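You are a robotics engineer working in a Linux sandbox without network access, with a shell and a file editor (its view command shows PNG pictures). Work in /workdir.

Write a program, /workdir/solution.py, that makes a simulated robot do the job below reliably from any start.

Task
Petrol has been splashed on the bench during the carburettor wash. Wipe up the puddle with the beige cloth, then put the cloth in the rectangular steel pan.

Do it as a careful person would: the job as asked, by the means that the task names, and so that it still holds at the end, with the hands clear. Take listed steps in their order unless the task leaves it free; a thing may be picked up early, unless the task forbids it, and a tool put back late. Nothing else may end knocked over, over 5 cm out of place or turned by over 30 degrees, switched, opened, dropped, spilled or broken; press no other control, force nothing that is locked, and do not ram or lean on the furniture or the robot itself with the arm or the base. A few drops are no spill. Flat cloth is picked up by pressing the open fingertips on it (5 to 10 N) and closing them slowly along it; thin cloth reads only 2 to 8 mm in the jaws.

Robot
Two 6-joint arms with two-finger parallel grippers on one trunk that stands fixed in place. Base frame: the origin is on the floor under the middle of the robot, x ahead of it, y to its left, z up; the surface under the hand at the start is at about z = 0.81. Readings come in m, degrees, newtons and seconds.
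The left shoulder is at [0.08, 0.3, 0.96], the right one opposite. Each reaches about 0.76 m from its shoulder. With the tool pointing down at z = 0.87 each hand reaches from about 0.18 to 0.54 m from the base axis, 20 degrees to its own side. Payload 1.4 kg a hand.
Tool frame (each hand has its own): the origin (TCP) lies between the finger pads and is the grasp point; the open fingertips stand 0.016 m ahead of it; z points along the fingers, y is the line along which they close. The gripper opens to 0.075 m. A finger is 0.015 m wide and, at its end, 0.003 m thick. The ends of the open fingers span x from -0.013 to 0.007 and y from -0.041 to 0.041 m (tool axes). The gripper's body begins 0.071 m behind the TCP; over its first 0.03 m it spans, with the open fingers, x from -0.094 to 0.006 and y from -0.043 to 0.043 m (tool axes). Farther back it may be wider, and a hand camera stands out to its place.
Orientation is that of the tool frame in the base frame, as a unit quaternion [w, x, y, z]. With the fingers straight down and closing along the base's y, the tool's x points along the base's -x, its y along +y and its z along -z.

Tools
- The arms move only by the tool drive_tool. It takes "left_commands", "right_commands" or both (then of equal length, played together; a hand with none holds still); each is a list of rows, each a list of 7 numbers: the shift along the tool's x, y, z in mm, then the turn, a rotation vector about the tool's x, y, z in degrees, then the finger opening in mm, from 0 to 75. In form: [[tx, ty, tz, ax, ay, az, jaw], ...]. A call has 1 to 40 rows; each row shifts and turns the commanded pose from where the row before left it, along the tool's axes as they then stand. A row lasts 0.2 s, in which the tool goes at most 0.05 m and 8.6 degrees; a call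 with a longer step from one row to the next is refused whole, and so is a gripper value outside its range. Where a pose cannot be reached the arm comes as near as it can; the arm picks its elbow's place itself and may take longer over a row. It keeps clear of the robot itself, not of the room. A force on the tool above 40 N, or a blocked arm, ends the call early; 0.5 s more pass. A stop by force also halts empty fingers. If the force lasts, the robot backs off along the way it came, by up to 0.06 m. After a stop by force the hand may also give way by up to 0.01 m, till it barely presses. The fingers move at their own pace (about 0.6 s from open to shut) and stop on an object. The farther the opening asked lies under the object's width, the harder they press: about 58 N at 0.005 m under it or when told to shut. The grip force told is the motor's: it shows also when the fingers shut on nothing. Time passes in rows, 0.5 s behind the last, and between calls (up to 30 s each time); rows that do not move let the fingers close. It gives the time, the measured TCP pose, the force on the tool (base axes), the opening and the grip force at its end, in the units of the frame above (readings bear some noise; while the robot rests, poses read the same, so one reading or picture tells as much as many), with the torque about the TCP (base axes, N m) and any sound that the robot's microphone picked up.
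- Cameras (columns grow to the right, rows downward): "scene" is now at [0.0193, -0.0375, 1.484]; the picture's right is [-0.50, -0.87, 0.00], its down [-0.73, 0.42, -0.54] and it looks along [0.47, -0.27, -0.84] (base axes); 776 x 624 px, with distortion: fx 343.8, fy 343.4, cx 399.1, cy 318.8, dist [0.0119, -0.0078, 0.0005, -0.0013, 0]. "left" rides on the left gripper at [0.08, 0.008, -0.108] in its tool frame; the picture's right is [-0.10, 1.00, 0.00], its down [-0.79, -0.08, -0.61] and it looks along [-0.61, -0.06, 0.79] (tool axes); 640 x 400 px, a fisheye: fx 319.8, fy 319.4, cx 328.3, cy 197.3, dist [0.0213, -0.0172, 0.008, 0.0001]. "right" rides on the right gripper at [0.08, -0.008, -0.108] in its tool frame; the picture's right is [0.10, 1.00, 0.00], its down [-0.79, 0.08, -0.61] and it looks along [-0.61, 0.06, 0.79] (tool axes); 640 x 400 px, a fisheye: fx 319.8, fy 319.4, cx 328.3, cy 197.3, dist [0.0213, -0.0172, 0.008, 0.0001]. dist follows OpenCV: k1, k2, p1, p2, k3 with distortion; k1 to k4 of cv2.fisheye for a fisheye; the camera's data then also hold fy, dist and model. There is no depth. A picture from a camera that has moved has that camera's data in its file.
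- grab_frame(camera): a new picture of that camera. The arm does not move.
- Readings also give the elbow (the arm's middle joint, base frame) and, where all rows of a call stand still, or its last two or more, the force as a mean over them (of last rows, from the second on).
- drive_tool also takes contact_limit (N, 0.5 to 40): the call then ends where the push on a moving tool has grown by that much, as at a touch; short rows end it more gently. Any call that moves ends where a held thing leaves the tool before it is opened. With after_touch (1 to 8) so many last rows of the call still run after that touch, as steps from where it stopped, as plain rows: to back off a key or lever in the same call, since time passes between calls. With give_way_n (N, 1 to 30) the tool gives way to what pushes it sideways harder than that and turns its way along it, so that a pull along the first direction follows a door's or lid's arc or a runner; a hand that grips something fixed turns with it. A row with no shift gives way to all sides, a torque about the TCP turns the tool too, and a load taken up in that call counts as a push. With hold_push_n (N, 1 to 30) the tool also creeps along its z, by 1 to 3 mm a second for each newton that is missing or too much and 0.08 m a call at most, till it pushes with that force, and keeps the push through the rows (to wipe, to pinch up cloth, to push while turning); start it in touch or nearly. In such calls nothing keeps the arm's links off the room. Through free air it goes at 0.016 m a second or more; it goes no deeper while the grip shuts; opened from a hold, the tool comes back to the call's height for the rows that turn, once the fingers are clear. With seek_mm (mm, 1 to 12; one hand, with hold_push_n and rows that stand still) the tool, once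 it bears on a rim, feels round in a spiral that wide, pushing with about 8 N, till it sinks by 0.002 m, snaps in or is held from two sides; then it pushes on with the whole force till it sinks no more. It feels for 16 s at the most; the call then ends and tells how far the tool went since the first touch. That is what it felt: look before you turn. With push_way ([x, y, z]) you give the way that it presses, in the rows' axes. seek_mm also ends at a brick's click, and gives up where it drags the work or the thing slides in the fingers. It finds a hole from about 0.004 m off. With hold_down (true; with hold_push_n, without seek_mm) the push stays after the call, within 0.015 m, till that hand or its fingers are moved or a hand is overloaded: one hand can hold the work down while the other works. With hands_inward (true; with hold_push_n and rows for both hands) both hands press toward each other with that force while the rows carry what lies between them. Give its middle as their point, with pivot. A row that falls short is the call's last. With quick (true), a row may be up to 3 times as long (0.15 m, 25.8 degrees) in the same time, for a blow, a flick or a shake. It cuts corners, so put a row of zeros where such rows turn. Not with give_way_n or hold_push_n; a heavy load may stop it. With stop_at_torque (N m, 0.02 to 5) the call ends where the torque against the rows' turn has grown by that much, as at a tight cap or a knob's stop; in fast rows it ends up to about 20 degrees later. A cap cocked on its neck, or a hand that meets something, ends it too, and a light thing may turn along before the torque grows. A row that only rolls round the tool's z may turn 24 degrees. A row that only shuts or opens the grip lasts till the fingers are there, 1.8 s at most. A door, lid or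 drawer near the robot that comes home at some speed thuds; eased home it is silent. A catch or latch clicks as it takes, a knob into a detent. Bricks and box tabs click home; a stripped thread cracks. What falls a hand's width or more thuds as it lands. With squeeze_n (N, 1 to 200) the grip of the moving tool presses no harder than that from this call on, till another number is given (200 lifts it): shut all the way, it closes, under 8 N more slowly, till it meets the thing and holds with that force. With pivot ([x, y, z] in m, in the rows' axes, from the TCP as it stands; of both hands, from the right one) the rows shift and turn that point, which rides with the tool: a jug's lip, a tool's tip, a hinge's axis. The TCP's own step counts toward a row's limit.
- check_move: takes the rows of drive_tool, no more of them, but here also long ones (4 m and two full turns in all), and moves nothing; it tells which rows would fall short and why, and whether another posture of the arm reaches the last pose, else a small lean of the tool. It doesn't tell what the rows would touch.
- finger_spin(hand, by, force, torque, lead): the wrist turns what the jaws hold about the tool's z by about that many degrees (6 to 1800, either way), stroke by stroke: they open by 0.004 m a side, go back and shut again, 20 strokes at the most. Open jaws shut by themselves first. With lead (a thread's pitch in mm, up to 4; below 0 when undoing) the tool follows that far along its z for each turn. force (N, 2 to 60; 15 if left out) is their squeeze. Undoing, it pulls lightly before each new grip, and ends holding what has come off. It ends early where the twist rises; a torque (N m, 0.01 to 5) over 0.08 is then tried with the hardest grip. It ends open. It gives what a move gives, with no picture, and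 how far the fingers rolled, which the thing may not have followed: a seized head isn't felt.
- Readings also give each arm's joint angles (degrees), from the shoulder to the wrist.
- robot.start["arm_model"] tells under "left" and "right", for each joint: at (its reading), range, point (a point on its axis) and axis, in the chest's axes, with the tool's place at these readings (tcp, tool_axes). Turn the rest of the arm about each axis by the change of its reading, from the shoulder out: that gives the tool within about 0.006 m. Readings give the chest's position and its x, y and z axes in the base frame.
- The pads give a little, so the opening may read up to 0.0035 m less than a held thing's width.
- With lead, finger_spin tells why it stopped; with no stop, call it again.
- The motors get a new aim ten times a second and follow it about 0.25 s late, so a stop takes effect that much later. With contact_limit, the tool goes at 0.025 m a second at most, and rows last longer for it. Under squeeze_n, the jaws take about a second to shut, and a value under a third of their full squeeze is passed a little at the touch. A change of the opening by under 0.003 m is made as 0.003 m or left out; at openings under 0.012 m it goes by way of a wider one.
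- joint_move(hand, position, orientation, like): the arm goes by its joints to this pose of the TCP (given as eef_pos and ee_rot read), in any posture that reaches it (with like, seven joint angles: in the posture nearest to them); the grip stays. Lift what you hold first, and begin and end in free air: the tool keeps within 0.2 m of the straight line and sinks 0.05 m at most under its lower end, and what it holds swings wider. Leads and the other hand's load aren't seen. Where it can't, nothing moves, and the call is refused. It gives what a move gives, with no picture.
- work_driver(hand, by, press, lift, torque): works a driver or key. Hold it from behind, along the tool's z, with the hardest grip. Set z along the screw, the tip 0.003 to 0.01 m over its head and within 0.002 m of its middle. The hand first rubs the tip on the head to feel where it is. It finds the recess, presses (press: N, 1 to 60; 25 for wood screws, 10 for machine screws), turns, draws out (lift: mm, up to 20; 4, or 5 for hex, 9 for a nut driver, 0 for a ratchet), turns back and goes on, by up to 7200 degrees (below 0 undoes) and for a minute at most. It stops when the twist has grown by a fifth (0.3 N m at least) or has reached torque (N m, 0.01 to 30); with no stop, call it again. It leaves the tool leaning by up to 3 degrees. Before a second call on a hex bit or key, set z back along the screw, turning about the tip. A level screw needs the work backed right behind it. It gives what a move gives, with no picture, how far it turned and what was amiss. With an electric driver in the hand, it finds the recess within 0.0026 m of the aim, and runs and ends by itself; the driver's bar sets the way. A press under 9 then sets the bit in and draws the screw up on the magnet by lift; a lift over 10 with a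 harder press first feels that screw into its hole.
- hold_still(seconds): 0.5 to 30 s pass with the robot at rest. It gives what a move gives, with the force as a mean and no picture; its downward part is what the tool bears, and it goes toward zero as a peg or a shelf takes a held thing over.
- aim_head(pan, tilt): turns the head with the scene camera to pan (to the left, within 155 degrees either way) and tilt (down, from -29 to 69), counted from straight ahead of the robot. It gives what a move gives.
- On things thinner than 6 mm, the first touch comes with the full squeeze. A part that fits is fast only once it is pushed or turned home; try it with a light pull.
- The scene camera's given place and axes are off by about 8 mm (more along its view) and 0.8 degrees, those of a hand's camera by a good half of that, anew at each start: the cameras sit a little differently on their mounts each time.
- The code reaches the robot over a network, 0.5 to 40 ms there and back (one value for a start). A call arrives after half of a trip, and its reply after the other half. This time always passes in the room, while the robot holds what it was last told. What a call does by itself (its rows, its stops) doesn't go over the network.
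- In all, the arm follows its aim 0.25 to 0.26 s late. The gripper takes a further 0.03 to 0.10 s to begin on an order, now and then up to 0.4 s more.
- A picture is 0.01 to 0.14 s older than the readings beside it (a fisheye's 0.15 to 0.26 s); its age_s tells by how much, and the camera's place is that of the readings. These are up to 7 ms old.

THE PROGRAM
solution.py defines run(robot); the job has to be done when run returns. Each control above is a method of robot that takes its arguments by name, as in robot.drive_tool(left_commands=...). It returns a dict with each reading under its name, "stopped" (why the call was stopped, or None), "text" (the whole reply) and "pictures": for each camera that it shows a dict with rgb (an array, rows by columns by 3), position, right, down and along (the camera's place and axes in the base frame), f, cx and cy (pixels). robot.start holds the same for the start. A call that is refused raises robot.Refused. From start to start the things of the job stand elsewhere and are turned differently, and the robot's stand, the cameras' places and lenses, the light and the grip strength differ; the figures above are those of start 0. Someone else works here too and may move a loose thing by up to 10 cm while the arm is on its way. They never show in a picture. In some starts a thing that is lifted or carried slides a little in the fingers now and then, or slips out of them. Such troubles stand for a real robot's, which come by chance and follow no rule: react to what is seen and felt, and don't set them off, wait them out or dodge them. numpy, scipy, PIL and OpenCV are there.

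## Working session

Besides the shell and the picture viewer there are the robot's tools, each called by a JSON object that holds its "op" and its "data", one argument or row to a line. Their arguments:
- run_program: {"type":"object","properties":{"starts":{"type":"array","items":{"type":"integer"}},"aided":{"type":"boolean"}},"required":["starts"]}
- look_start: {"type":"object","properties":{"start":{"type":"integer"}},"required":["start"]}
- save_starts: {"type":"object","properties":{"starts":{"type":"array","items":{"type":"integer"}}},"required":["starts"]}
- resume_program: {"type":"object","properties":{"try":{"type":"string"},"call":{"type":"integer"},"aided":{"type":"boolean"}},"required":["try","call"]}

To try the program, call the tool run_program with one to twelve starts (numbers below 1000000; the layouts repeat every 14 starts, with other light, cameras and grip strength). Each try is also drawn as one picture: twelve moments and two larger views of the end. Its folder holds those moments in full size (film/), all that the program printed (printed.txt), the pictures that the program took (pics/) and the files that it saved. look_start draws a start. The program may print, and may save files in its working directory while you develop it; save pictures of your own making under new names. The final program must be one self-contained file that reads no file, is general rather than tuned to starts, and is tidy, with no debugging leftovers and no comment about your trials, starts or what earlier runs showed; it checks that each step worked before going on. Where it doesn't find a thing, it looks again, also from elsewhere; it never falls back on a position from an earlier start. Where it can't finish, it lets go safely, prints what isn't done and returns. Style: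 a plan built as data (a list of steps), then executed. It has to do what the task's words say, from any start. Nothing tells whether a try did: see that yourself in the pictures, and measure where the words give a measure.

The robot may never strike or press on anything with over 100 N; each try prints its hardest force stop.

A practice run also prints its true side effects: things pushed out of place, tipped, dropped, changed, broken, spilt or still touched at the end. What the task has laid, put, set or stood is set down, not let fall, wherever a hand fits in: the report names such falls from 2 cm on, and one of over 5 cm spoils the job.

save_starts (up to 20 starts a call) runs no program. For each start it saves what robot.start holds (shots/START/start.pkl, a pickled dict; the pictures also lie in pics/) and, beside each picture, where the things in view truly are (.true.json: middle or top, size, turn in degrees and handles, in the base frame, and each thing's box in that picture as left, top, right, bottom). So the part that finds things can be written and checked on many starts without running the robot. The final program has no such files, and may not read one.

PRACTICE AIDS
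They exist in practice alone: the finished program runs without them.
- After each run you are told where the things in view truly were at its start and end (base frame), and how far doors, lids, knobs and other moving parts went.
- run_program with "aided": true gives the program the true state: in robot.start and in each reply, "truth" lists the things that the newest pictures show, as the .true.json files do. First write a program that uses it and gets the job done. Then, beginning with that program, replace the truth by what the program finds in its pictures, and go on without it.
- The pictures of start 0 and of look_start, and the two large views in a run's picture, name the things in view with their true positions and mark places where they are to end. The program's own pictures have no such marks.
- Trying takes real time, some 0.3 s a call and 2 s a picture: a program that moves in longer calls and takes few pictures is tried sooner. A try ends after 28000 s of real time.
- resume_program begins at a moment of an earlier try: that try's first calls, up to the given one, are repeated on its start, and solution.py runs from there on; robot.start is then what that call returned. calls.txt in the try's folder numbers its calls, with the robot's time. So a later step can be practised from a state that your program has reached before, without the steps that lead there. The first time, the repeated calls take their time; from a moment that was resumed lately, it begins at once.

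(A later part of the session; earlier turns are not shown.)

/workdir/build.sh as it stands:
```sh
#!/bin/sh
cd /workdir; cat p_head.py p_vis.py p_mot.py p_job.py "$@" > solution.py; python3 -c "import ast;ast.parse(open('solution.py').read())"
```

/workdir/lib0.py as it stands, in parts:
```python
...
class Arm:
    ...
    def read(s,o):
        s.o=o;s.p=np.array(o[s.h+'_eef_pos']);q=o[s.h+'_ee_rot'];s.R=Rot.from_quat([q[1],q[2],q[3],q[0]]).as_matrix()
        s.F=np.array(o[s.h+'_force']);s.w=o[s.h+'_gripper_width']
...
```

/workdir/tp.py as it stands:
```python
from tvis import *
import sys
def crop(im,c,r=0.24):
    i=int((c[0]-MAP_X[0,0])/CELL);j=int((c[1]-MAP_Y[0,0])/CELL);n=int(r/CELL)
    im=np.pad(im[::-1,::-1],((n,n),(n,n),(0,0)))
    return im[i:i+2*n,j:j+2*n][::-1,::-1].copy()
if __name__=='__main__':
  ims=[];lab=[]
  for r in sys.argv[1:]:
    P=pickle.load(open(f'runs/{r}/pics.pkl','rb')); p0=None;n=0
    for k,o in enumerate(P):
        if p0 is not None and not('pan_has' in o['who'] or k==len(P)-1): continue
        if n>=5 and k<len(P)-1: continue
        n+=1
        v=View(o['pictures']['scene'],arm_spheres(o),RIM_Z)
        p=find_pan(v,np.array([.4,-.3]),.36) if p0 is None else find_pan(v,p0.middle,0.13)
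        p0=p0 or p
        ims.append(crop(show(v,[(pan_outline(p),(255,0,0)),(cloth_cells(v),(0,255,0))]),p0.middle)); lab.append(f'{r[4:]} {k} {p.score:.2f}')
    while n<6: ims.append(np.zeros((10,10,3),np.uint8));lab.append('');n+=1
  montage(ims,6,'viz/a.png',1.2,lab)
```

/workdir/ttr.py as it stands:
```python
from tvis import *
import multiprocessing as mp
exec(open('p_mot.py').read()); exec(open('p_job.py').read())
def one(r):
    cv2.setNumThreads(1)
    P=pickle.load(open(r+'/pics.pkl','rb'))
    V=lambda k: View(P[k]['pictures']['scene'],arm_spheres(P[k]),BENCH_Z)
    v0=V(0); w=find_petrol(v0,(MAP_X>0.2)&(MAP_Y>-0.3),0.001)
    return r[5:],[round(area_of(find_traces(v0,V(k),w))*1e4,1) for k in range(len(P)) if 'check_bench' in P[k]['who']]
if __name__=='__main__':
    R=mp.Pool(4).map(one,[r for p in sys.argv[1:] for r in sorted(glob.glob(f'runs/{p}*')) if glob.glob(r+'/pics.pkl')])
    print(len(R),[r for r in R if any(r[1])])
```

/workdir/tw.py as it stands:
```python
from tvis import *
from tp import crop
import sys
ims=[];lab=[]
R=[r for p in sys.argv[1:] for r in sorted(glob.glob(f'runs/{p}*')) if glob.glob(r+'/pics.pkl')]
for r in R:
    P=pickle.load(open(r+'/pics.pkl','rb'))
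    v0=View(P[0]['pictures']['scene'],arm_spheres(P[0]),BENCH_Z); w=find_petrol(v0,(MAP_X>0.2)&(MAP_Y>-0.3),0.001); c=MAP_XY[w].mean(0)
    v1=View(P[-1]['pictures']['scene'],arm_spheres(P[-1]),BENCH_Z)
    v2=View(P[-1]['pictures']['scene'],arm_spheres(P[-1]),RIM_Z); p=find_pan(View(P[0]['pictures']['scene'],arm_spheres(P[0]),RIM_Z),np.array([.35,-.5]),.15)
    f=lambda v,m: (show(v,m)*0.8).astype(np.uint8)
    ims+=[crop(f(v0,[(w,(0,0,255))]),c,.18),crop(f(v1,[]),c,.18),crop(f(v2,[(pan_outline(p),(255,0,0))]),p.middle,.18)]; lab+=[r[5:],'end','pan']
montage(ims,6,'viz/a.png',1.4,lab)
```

```bash
cd /workdir && python3 tw.py 016 && python3 ttr.py 016 && grep -c "out of reach" runs/016*/log.txt; grep -h "refused" runs/016*/log.txt; grep -E "follow<wipe|touch_down<press_down<_press" runs/016_start{58,64,57}/log.txt | cut -c1-230
```

```text
8 [('016_start56', [68.3, 0.0])]
runs/016_start56/log.txt:0
runs/016_start57/log.txt:1
runs/016_start58/log.txt:0
runs/016_start61/log.txt:0
runs/016_start64/log.txt:0
runs/016_start66/log.txt:2
runs/016_start67/log.txt:0
runs/016_start69/log.txt:0
runs/016_start58/log.txt:12 dp=[0, 1, 21] da=[0, 0, 0] t=20.8 touch_down<press_down<_press r n=9 {'contact_limit': 5.0} p=[0.4378, -0.1089, 0.8315] F=[-3.9, -1.6, -0.3] w=0.075 q=[26.9, 49.4, 0.0, 68.0, 62.2, 90.1, -0.1] stopped i
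runs/016_start58/log.txt:21 dp=[8, 3, 40] da=[-2, 0, 2] t=46.3 touch_down<press_down<_press r n=15 {'contact_limit': 5.0} p=[0.4003, -0.0178, 0.8503] F=[-0.5, 0.3, 0.7] w=0.0043 q=[32.1, 19.5, 0.0, 127.9, -7.0, 85.1, 85.5] stopped
runs/016_start58/log.txt:34 dp=[-1, 0, 119] da=[0, -1, 0] t=74.0 touch_down<press_down<_press r n=20 {'contact_limit': 5.0} p=[0.4228, 0.1616, 0.929] F=[-3.9, -4.3, -1.4] w=0.075 q=[51.8, 51.9, 0.0, 46.2, 45.3, 89.9, -0.1] stopped
runs/016_start58/log.txt:48 dp=[16, 8, 39] da=[-5, 0, 2] t=106.4 touch_down<press_down<_press r n=15 {'contact_limit': 5.0} p=[0.4076, -0.0129, 0.8491] F=[1.4, 1.2, 1.0] w=0.0169 q=[32.2, 21.0, 0.0, 128.7, -12.0, 85.2, 86.3] stopp
runs/016_start58/log.txt:50 dp=[29, 11, -4] da=[-13, -2, 3] t=116.5 follow<wipe<run r n=39 {'hold_push_n': 5.0} p=[0.4982, 0.2291, 0.8405] F=[-7.5, -10.1, 6.8] w=0.0166 q=[46.3, 65.5, 0.0, 56.3, 7.3, 88.3, 89.1]  (124s)
runs/016_start64/log.txt:12 dp=[-1, 1, 21] da=[0, 0, 0] t=20.7 touch_down<press_down<_press r n=9 {'contact_limit': 5.0} p=[0.4309, -0.1254, 0.8309] F=[-4.3, -2.2, 0.6] w=0.075 q=[25.2, 46.4, 0.0, 73.8, 59.7, 89.9, 0.0] stopped in
runs/016_start64/log.txt:21 dp=[14, 9, 35] da=[-5, 0, 1] t=46.7 touch_down<press_down<_press r n=15 {'contact_limit': 5.0} p=[0.4085, -0.03, 0.8453] F=[0.5, -0.4, 0.6] w=0.0043 q=[30.4, 20.3, 0.0, 127.4, -6.1, 85.5, 85.1] stopped 
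runs/016_start64/log.txt:23 dp=[29, 7, -6] da=[-12, -3, 2] t=56.9 follow<wipe<run r n=39 {'hold_push_n': 5.0} p=[0.5004, 0.2049, 0.8345] F=[-7.2, -9.6, 6.1] w=0.0043 q=[44.9, 63.7, 0.0, 57.1, 13.4, 89.2, 87.6]  (164s)
runs/016_start57/log.txt:12 dp=[2, 1, 22] da=[0, -1, 0] t=20.3 touch_down<press_down<_press r n=9 {'contact_limit': 5.0} p=[0.4443, -0.165, 0.832] F=[0.3, -0.4, 0.3] w=0.0749 q=[19.3, 45.1, 0.0, 75.7, 58.5, 89.8, 0.1] stopped in r
runs/016_start57/log.txt:26 dp=[3, 1, 35] da=[0, -1, 0] t=52.2 touch_down<press_down<_press r n=20 {'contact_limit': 5.0} p=[0.3831, -0.2165, 0.8454] F=[0.9, -0.3, 2.2] w=0.0749 q=[14.5, 18.1, 0.0, 114.5, 34.6, 90.0, 0.1] stopped 
runs/016_start57/log.txt:35 dp=[17, 6, 50] da=[-4, 0, 3] t=74.9 touch_down<press_down<_press r n=15 {'contact_limit': 5.0} p=[0.4127, -0.0706, 0.8596] F=[-0.4, -0.5, 1.2] w=0.0141 q=[25.6, 16.0, 0.0, 124.8, 7.2, 86.2, 86.1] stoppe
runs/016_start57/log.txt:37 dp=[31, 4, -3] da=[-11, -3, 4] t=85.0 follow<wipe<run r n=39 {'hold_push_n': 5.0} p=[0.5059, 0.1664, 0.8524] F=[-5.9, -8.1, 6.2] w=0.0137 q=[42.1, 58.6, 0.0, 59.3, 22.1, 89.1, 88.9]  (148s)
```

View /workdir/viz/a.png

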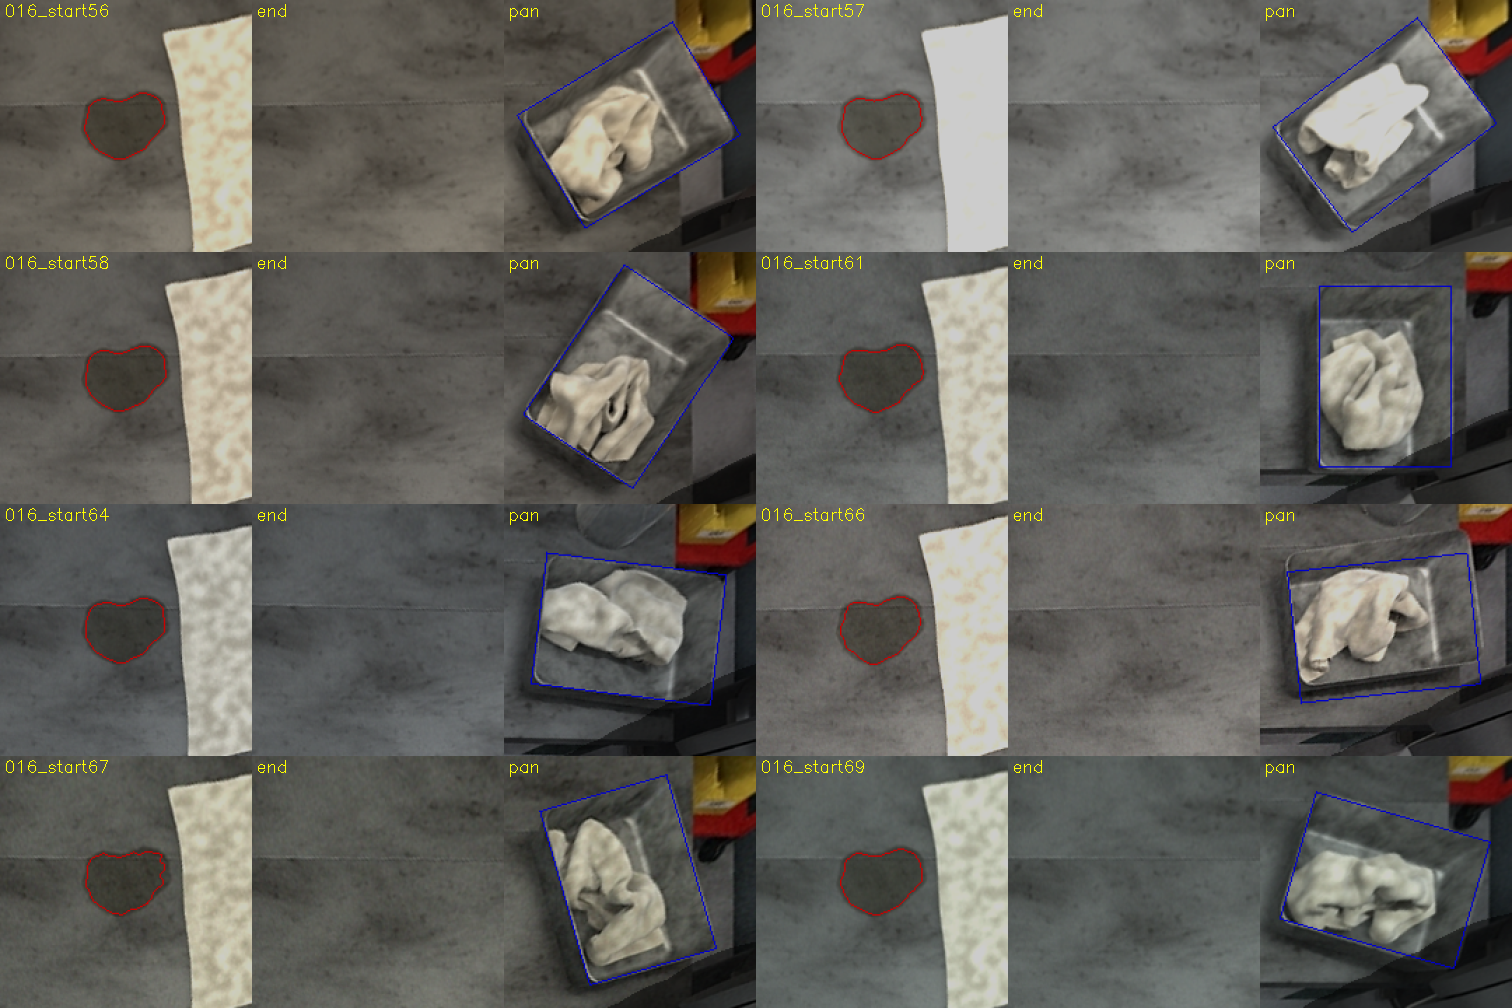

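```bash
cd /workdir && ./build.sh && wc solution.py && awk 'length>120{print FILENAME":"FNR": "length}' solution.py; python3 -m pyflakes solution.py 2>&1 | head; grep -n -E "open\(|pickle|truth|_EXP|start ?[0-9]" solution.py; python3 - <<'E'
import ast,re
s=open('/workdir/solution.py').read(); t=ast.parse(s)
names=set()
for n in ast.walk(t):
    if isinstance(n,(ast.FunctionDef,ast.ClassDef)): names.add(n.name)
    if isinstance(n,ast.Name) and isinstance(n.ctx,ast.Store): names.add(n.id)
    if isinstance(n,ast.Attribute) and isinstance(n.ctx,ast.Store): names.add(n.attr)
print('used once:',[n for n in names if len(re.findall(r'\b'+n+r'\b',s))<2])
E
sed -n '/^# ---* moving/,$p' solution.py
```

```text
  687  3804 32031 solution.py
solution.py:149: 122
solution.py:353: 121
python3.13: No module named pyflakes
used once: []
# ---------------------------------------------------------------- moving

class Setback(Exception):
    """A step didn't work out; the plan goes on from the first step that isn't done."""


def polar(point, hand="right"):
    """A point's bearing and distance from an arm's root."""
    x, y = np.asarray(point)[:2] - ARM_ROOT[hand]
    return np.degrees(np.arctan2(y, x)), np.hypot(x, y)


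def from_polar(bearing, distance, hand="right"):
    return ARM_ROOT[hand] + distance * np.array([np.cos(np.radians(bearing)), np.sin(np.radians(bearing))])


def tool_axes(bearing, tilt, roll):
    """Fingers down, tilted away from the shoulder along the bearing, then rolled about themselves."""
    return Rotation.from_euler("ZYZ", [bearing, 180.0 - tilt, roll], degrees=True).as_matrix()


def least_tilt(distance, z, roll):
    """The smallest tilt at which neither the elbow nor the wrist is at the end of its range."""
    for tilt in range(80):
        wrist = np.array([distance, 0.0, z - SHOULDER_Z]) + tool_axes(0.0, tilt, roll) @ WRIST_IN_TOOL
        out = np.hypot(wrist[0], wrist[1]) - SHOULDER_OUT
        span = np.hypot(out, wrist[2])
        if span < UPPER_ARM + FOREARM - 0.016:
            bend = np.arccos(np.clip((span ** 2 + FOREARM ** 2 - UPPER_ARM ** 2) / (2 * span * FOREARM), -1, 1))
            if np.degrees(np.arctan2(out, wrist[2]) + bend) + tilt > 90.0:
                return float(tilt)
    return 80.0


class Arm:
    """Drives one arm to places in the base frame and keeps track of its commanded pose."""

    def __init__(self, robot, hand, readings):
        self.robot, self.hand, self.readings = robot, hand, readings
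        self.aim, self.aim_axes = tool_pose(readings, hand)
        self.adrift = False  # whether a stop or a push has shifted the commanded pose
        self.roll, self.lean = 0.0, 0.0
        self.jaw = JAW_OPEN if self.opening > 0.03 else 0.0

    @property
    def position(self):
        return np.array(self.readings[self.hand + "_eef_pos"])

    @property
    def opening(self):
        return self.readings[self.hand + "_gripper_width"]

    def drive(self, rows, **options):
        """Play rows; return why they were stopped, or None."""
        for first in range(0, len(rows), 40):
            reply = self.robot.drive_tool(**{self.hand + "_commands": rows[first:first + 40]}, **options)
            self.readings.update(reply)
            cut_short = reply["stopped"] or "out of reach" in reply["text"]
            if cut_short:
                break
        if cut_short or options:
            self.aim, self.adrift = self.position, True
        return reply["stopped"]

    def anchor(self):
        """In free air, command the present pose outright, so that the commanded pose is known again."""
        self.aim, self.aim_axes = tool_pose(self.readings, self.hand)
        try:
            self.readings.update(self.robot.joint_move(
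                hand=self.hand, position=self.aim.tolist(), orientation=list(self.readings[self.hand + "_ee_rot"]),
                like=list(self.readings[self.hand + "_joint angles"])))
            self.adrift = False
        except self.robot.Refused as why:
            print(f"going on from the measured pose: {why}")

    def rows_to(self, position, axes, step):
        """Rows that take the commanded pose straight to a new one."""
        shift = position - self.aim
        turn = Rotation.from_matrix(self.aim_axes.T @ axes).as_rotvec()
        count = int(np.ceil(max(np.linalg.norm(shift) / (1.4 * step), np.degrees(np.linalg.norm(turn)) / 8.0, 1)))
        rows = []
        for _ in range(count):
            row = [*(1000 * shift @ self.aim_axes / count), *np.degrees(turn / count), self.jaw]
            rows.append([float(value) for value in row])
            self.aim_axes = self.aim_axes @ Rotation.from_rotvec(turn / count).as_matrix()
        self.aim = position
        return rows

    def follow(self, points, roll=None, lean=None, step=0.03, **options):
        """Swing round the shoulder through (x, y, z) points, tilting by `lean` or as reach demands."""
        roll, lean = self.roll if roll is None else roll, self.lean if lean is None else lean
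        rows = []
        for point in points:
            old = np.array([*polar(self.aim, self.hand), self.aim[2], self.roll, self.lean])
            new = np.array([*polar(point, self.hand), point[2], roll, lean])
            count = int(np.ceil(max(np.linalg.norm(point - self.aim) / step, np.abs(new - old)[[0, 3, 4]].max() / 6, 1)))
            for bearing, distance, z, self.roll, self.lean in np.linspace(old, new, count + 1)[1:]:
                tilt = max(self.lean, least_tilt(distance, z, self.roll))
                rows += self.rows_to(np.append(from_polar(bearing, distance, self.hand), z),
                                     tool_axes(bearing, tilt, self.roll), step)
        return self.drive(rows, **options)

    def move(self, xy, z, **how):
        """Go to a place through free air, and make sure that the hand got there."""
        goal = np.append(xy, z)
        for _ in range(2):
            if self.adrift:
                self.anchor()
            stopped = self.follow([goal], **how)
            if stopped:
                raise Setback(stopped)
            if not self.adrift:
                break
        if np.linalg.norm(self.position - goal) > 0.035:
            raise Setback("the hand fell short of its place")

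    def rise(self, z):
        """Lift straight up to a height, taking back any push first."""
        if self.adrift and self.position[2] < RIM_Z + 0.08:
            self.follow([self.aim + [0.0, 0.0, 0.09]], step=0.015)
        if self.position[2] < z - 0.03:
            self.move(self.position[:2], z)

    def touch_down(self, z, force):
        """Sink straight toward a height till the hand meets something."""
        self.drive(self.rows_to(np.append(self.aim[:2], z), self.aim_axes, 0.004), contact_limit=force)

    def push(self, force):
        """Options that keep the hand pushing straight down."""
        return {"hold_push_n": force, "push_way": [float(value) for value in -self.aim_axes[2]]}

    def set_jaw(self, openings, **options):
        """One still row for each opening, in mm."""
        self.jaw = float(openings[-1])
        return self.drive([[0.0] * 6 + [float(opening)] for opening in openings], **options)



# ---------------------------------------------------------------- the job

HEAD_AIMS = [(-25.0, 60.0), (-50.0, 55.0), (0.0, 62.0)]
# Places for a hand, as bearing and distance from its arm's root.
LEFT_REST = (35.0, 0.2)
OVER_BENCH = (15.0, 0.34)
DRAWN_IN = (45.0, 0.4)
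EMPTY_LOOKOUTS = [(-68.0, 0.29), (-30.0, 0.25), (50.0, 0.36)]
LADEN_LOOKOUTS = [OVER_BENCH, (-5.0, 0.32), DRAWN_IN]
CLEAR_Z = 1.08
REACHABLE = (np.linalg.norm(MAP_XY - ARM_ROOT["right"], axis=-1) < 0.7) & (MAP_X > 0.2) & (MAP_Y > -0.72)


def roll_toward(heading, point):
    """The roll that sets the hand's long side along a heading, so that the fingers close across it."""
    return (polar(point)[0] - heading + 90.0) % 180.0 - 90.0


def grasp_point(cloth, pan, missed):
    """The spot nearest the cloth's middle that is well on the cloth, clear of the pan's walls and untried."""
    allowed = REACHABLE & (pan_outline(pan, (-0.07, -0.045)) | ~pan_outline(pan, 0.06))
    depth = ndimage.distance_transform_edt(cloth.mask) * CELL * allowed
    for spot in missed[-2:]:
        depth[np.linalg.norm(MAP_XY - spot, axis=-1) < 0.025] *= 0.1
    if depth.max() == 0.0:
        raise Setback("no part of the cloth can be gripped")
    spots = MAP_XY[depth >= min(0.035, 0.7 * depth.max())]
    return spots[np.argmin(np.linalg.norm(spots - cloth.middle, axis=1))]


def wiping_path(wet):
    """To and fro along y, in lanes that cover the wet cells, with a run-in from the dry bench."""
    (near, right), (far, left) = MAP_XY[wet].min(axis=0), MAP_XY[wet].max(axis=0)
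    ends = [right - 0.025, left + 0.03]
    path = []
    for lane, x in enumerate(np.linspace(near, far - 0.015, max(3, int(np.ceil((far - near) / 0.04))))):
        path += [np.array([x, y]) for y in (ends[::-1] if lane % 2 else ends)]
    path[0] = path[0] - [0.0, 0.07]
    return [from_polar(bearing, min(distance, 0.67)) for bearing, distance in map(polar, path)]


class Job:
    """What is known of the job so far, and the actions that make up its steps."""

    def __init__(self, robot):
        self.robot = robot
        self.readings = dict(robot.start)
        self.left, self.arm = (Arm(robot, hand, self.readings) for hand in ("left", "right"))
        self.head = None
        self.pan = None
        self.puddle = self.wet = None  # the cells that were ever wet, and those that still are
        self.unwiped = None  # the view in which the puddle was found
        self.missed = []  # where the fingers failed to get the cloth
        self.doubted = {}  # where things stood when they last seemed to have moved
        self.hang = 0.25  # how far the cloth hangs below the hand
        self.parked = self.gripped = self.dry = self.stowed = False

    # Looking.

    def look(self):
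        """Take a picture; return a function that lays it out at a given height."""
        camera = self.robot.grab_frame(camera="scene")["pictures"]["scene"]
        spheres = arm_spheres(self.readings)
        return lambda height: View(camera, spheres, height)

    def search(self, what, find):
        """Look with the arm and the head in one place after another till `find` makes something of a picture."""
        laden = self.holding()
        self.arm.rise(CLEAR_Z)
        for lookout in LADEN_LOOKOUTS if laden else EMPTY_LOOKOUTS:
            self.arm.move(from_polar(*lookout), self.carry_height() if laden else CLEAR_Z,
                          lean=15.0, roll=self.arm.roll if laden else 0.0)
            for aim in HEAD_AIMS:
                if aim != self.head:
                    self.readings.update(self.robot.aim_head(pan=aim[0], tilt=aim[1]))
                    self.head = aim
                found = find(self.look())
                if found is not None:
                    return found
        raise Setback(f"{what} is not to be seen")

    def spot_pan(self, picture):
        """The pan where it stood if nothing has changed there, else near that place or anywhere in reach."""
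        view = picture(RIM_Z)
        if self.pan is not None:
            stayed = not pan_has_moved(self.pan, view)
            if stayed and self.pan.score > 0.8:
                return self.pan
            pan = find_pan(view, self.pan.middle, 0.13)
            if stayed and pan.score < self.pan.score + 0.03:
                return self.pan
            if pan.score > 0.62:
                return pan
        pan = find_pan(view, from_polar(0.0, 0.34), 0.36)
        return pan if pan.score > 0.74 and polar(pan.middle)[1] < 0.65 else None

    def spot_petrol(self, view, region, least_area):
        """Keep well away from a hanging cloth, whose shaded folds look like petrol."""
        return find_petrol(view, region & bare_cells(view, 0.04 if self.holding() else 0.01), least_area)

    def doubt(self, what, place):
        """Break off for a fresh look at a thing, unless such a look has just found it in the same place."""
        if np.linalg.norm(place - self.doubted.pop(what, np.inf)) > 0.01:
            self.doubted[what] = place
            raise Setback(f"{what} seems to have been moved")

    # The state of the hand.

    def holding(self):
        return self.gripped and self.arm.opening > 0.001

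    def need_cloth(self):
        if not self.holding():
            raise Setback("the cloth has slipped out of the fingers")

    def carry_height(self):
        return float(np.clip(RIM_Z + self.hang + 0.03, CLEAR_Z, 1.26))

    def press_down(self, force, highest):
        """Bring the fingertips down on what lies below them, and press till they sink no more."""
        self.arm.touch_down(BENCH_Z, 5.0)
        for _ in range(8):
            before = self.arm.position[2]
            self.arm.set_jaw([self.arm.jaw] * 6, **self.arm.push(force))
            if before - self.arm.position[2] < 0.006:
                break
        if self.arm.position[2] > highest:
            raise Setback("the hand came down on something above the bench")

    # The steps.

    def park_left_arm(self):
        self.left.rise(0.99)
        self.left.move(from_polar(*LEFT_REST, "left"), 1.0)
        self.parked = True

    def find_puddle(self):
        def spot(picture):
            self.pan = self.spot_pan(picture) or self.pan
            region = REACHABLE if self.pan is None else REACHABLE & ~pan_outline(self.pan, 0.04)
            self.unwiped = picture(BENCH_Z)
            return self.spot_petrol(self.unwiped, region, 0.001)

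        self.puddle = self.wet = self.search("the puddle", spot)

    def pick_up_cloth(self):
        def spot(picture):
            pan, cloth = self.spot_pan(picture), find_cloth(picture(BENCH_Z))
            if cloth is not None and cloth.area < FLAT_AREA:
                cloth = find_cloth(picture(HEAP_Z))
            return None if cloth is None or pan is None else (cloth, pan)

        self.gripped = False
        cloth, self.pan = self.search("the cloth or the pan", spot)
        flat = cloth.area >= FLAT_AREA
        point = grasp_point(cloth, self.pan, self.missed)
        in_pan = np.linalg.norm(point - self.pan.middle) < PAN_WIDTH / 2
        self.missed.append(point)
        self.arm.jaw = JAW_OPEN
        self.arm.move(point, CLEAR_Z, lean=0.0 if flat else 12.0,
                      roll=roll_toward(self.pan.yaw + 90.0, point) if in_pan else 0.0)
        self.arm.move(point, BENCH_Z + 0.05 if flat else RIM_Z + 0.05)
        if cloth_has_moved(cloth, self.look()(BENCH_Z if flat else HEAP_Z)):
            self.doubt("the cloth", cloth.middle)
        self.press_down(PINCH_FORCE, RIM_Z + (0.035 if in_pan else 0.008))
        self.arm.set_jaw([66, 57, 48, 40, 32, 24, 16, 8, 0, 0], **self.arm.push(PINCH_FORCE))
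        self.gripped = True
        self.hang = np.linalg.norm(MAP_XY[cloth.mask] - point, axis=1).max() + 0.015 if flat else 0.36
        if self.holding():
            self.arm.rise(CLEAR_Z)
        if not self.holding():
            raise Setback("the fingers didn't get the cloth")
        self.missed.clear()

    def wipe(self):
        path = wiping_path(self.wet)
        lean = max(least_tilt(polar(point)[1], BENCH_Z + TIP_AHEAD, WIPE_ROLL) for point in path)
        self.arm.rise(self.carry_height())
        self.arm.move(from_polar(*OVER_BENCH), self.carry_height(), roll=WIPE_ROLL, lean=lean)
        self.need_cloth()
        self.arm.move(path[0], BENCH_Z + 0.08)
        self.press_down(WIPE_FORCE, RIM_Z + 0.025)
        self.need_cloth()
        z = self.arm.aim[2]
        self.arm.follow([np.append(point, z) for point in path[1:]], step=0.018, **self.arm.push(WIPE_FORCE))
        self.arm.rise(BENCH_Z + 0.1)
        self.arm.move(from_polar(*DRAWN_IN), CLEAR_Z)
        self.check_bench()

    def check_bench(self):
        def spot(picture):
            view = picture(BENCH_Z)
            if area_of(self.puddle & bare_cells(view, 0.04)) < 0.95 * area_of(self.puddle):
                return None
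            traces = find_traces(self.unwiped, view, self.puddle)
            petrol = self.spot_petrol(view, morph(self.puddle, cv2.MORPH_DILATE, 0.1), 0.0001)
            return traces if petrol is None else traces | petrol

        self.need_cloth()
        wet = self.search("the wiped place", spot)
        if area_of(wet) > 0.00005:
            self.puddle, self.wet = self.puddle | wet, wet
            raise Setback(f"{1e4 * area_of(wet):.1f} square cm are still wet")
        self.dry = True

    def hover_over_pan(self):
        """Hang the cloth over the pan's middle, following the pan if it has been moved."""
        self.arm.rise(self.carry_height())
        for _ in range(4):
            old = self.pan
            self.arm.move(old.middle, self.carry_height(), lean=8.0, roll=roll_toward(old.yaw, old.middle))
            self.need_cloth()
            self.pan = self.spot_pan(self.look()) or self.search("the pan", self.spot_pan)
            if self.pan is old and np.linalg.norm(self.arm.position[:2] - old.middle) < 0.04:
                return
        raise Setback("the pan is not where it was seen")

    def put_cloth_in_pan(self):
        self.hover_over_pan()
        self.arm.move(self.pan.middle, RIM_Z + 0.06, step=0.02)
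        if pan_has_moved(self.pan, self.look()(RIM_Z)):
            self.doubt("the pan", self.pan.middle)
        self.set_cloth_down()
        self.check_pan()

    def set_cloth_down(self):
        self.arm.touch_down(BENCH_Z + TIP_AHEAD + 0.015, 8.0)
        if self.arm.position[2] > RIM_Z + 0.01:
            self.press_down(3.0, RIM_Z + 0.02)
        self.arm.set_jaw([45.0, 45.0])
        self.gripped = False
        self.arm.rise(CLEAR_Z)

    def check_pan(self):
        def spot(picture):
            pan, cloth = self.spot_pan(picture), find_cloth(picture(RIM_Z))
            return None if pan is None or cloth is None else (cloth, pan)

        cloth, self.pan = self.search("the cloth or the pan", spot)
        outside = overhang(cloth, self.pan)
        if outside > 0.0007:
            raise Setback(f"{1e4 * outside:.0f} square cm of the cloth lie outside the pan")
        self.stowed = True

    def let_go(self):
        """Leave the cloth lying and the hand clear."""
        self.arm.rise(CLEAR_Z)
        if self.holding():
            self.arm.rise(self.carry_height())
            self.arm.move(from_polar(*OVER_BENCH), self.carry_height(), roll=0.0, lean=0.0)
            self.arm.move(from_polar(*OVER_BENCH), RIM_Z + 0.06)
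            self.set_cloth_down()


# ---------------------------------------------------------------- the plan

# The first step that isn't done comes next. Once its tries are used up, an essential step
# ends the job and any other is passed over.
Step = namedtuple("Step", "name action is_done tries essential")

PLAN = [
    Step("move the left arm out of the way", Job.park_left_arm, lambda job: job.parked, 2, False),
    Step("find the puddle", Job.find_puddle, lambda job: job.puddle is not None, 1, False),
    Step("pick up the cloth", Job.pick_up_cloth, lambda job: job.holding() or job.stowed, 10, True),
    Step("find the puddle under the cloth", Job.find_puddle, lambda job: job.puddle is not None, 2, True),
    Step("wipe up the puddle", Job.wipe, lambda job: job.dry, 6, False),
    Step("put the cloth in the pan", Job.put_cloth_in_pan, lambda job: job.stowed, 6, True),
]


def run(robot):
    job = Job(robot)
    tries = {step.name: 0 for step in PLAN}
    while True:
        step = next((step for step in PLAN
                     if not step.is_done(job) and (step.essential or tries[step.name] < step.tries)), None)
        if step is None or tries[step.name] >= step.tries:
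            break
        tries[step.name] += 1
        try:
            step.action(job)
        except (Setback, robot.Refused) as why:
            print(f"{step.name}: {why}")
    if job.dry and job.stowed:
        print("Done: the puddle is wiped up and the cloth lies in the pan.")
        return
    left_over = [step.name for step in PLAN if not step.is_done(job)]
    try:
        job.let_go()
    except (Setback, robot.Refused) as why:
        print(f"let go: {why}")
    print("Not done: " + "; ".join(left_over))
```

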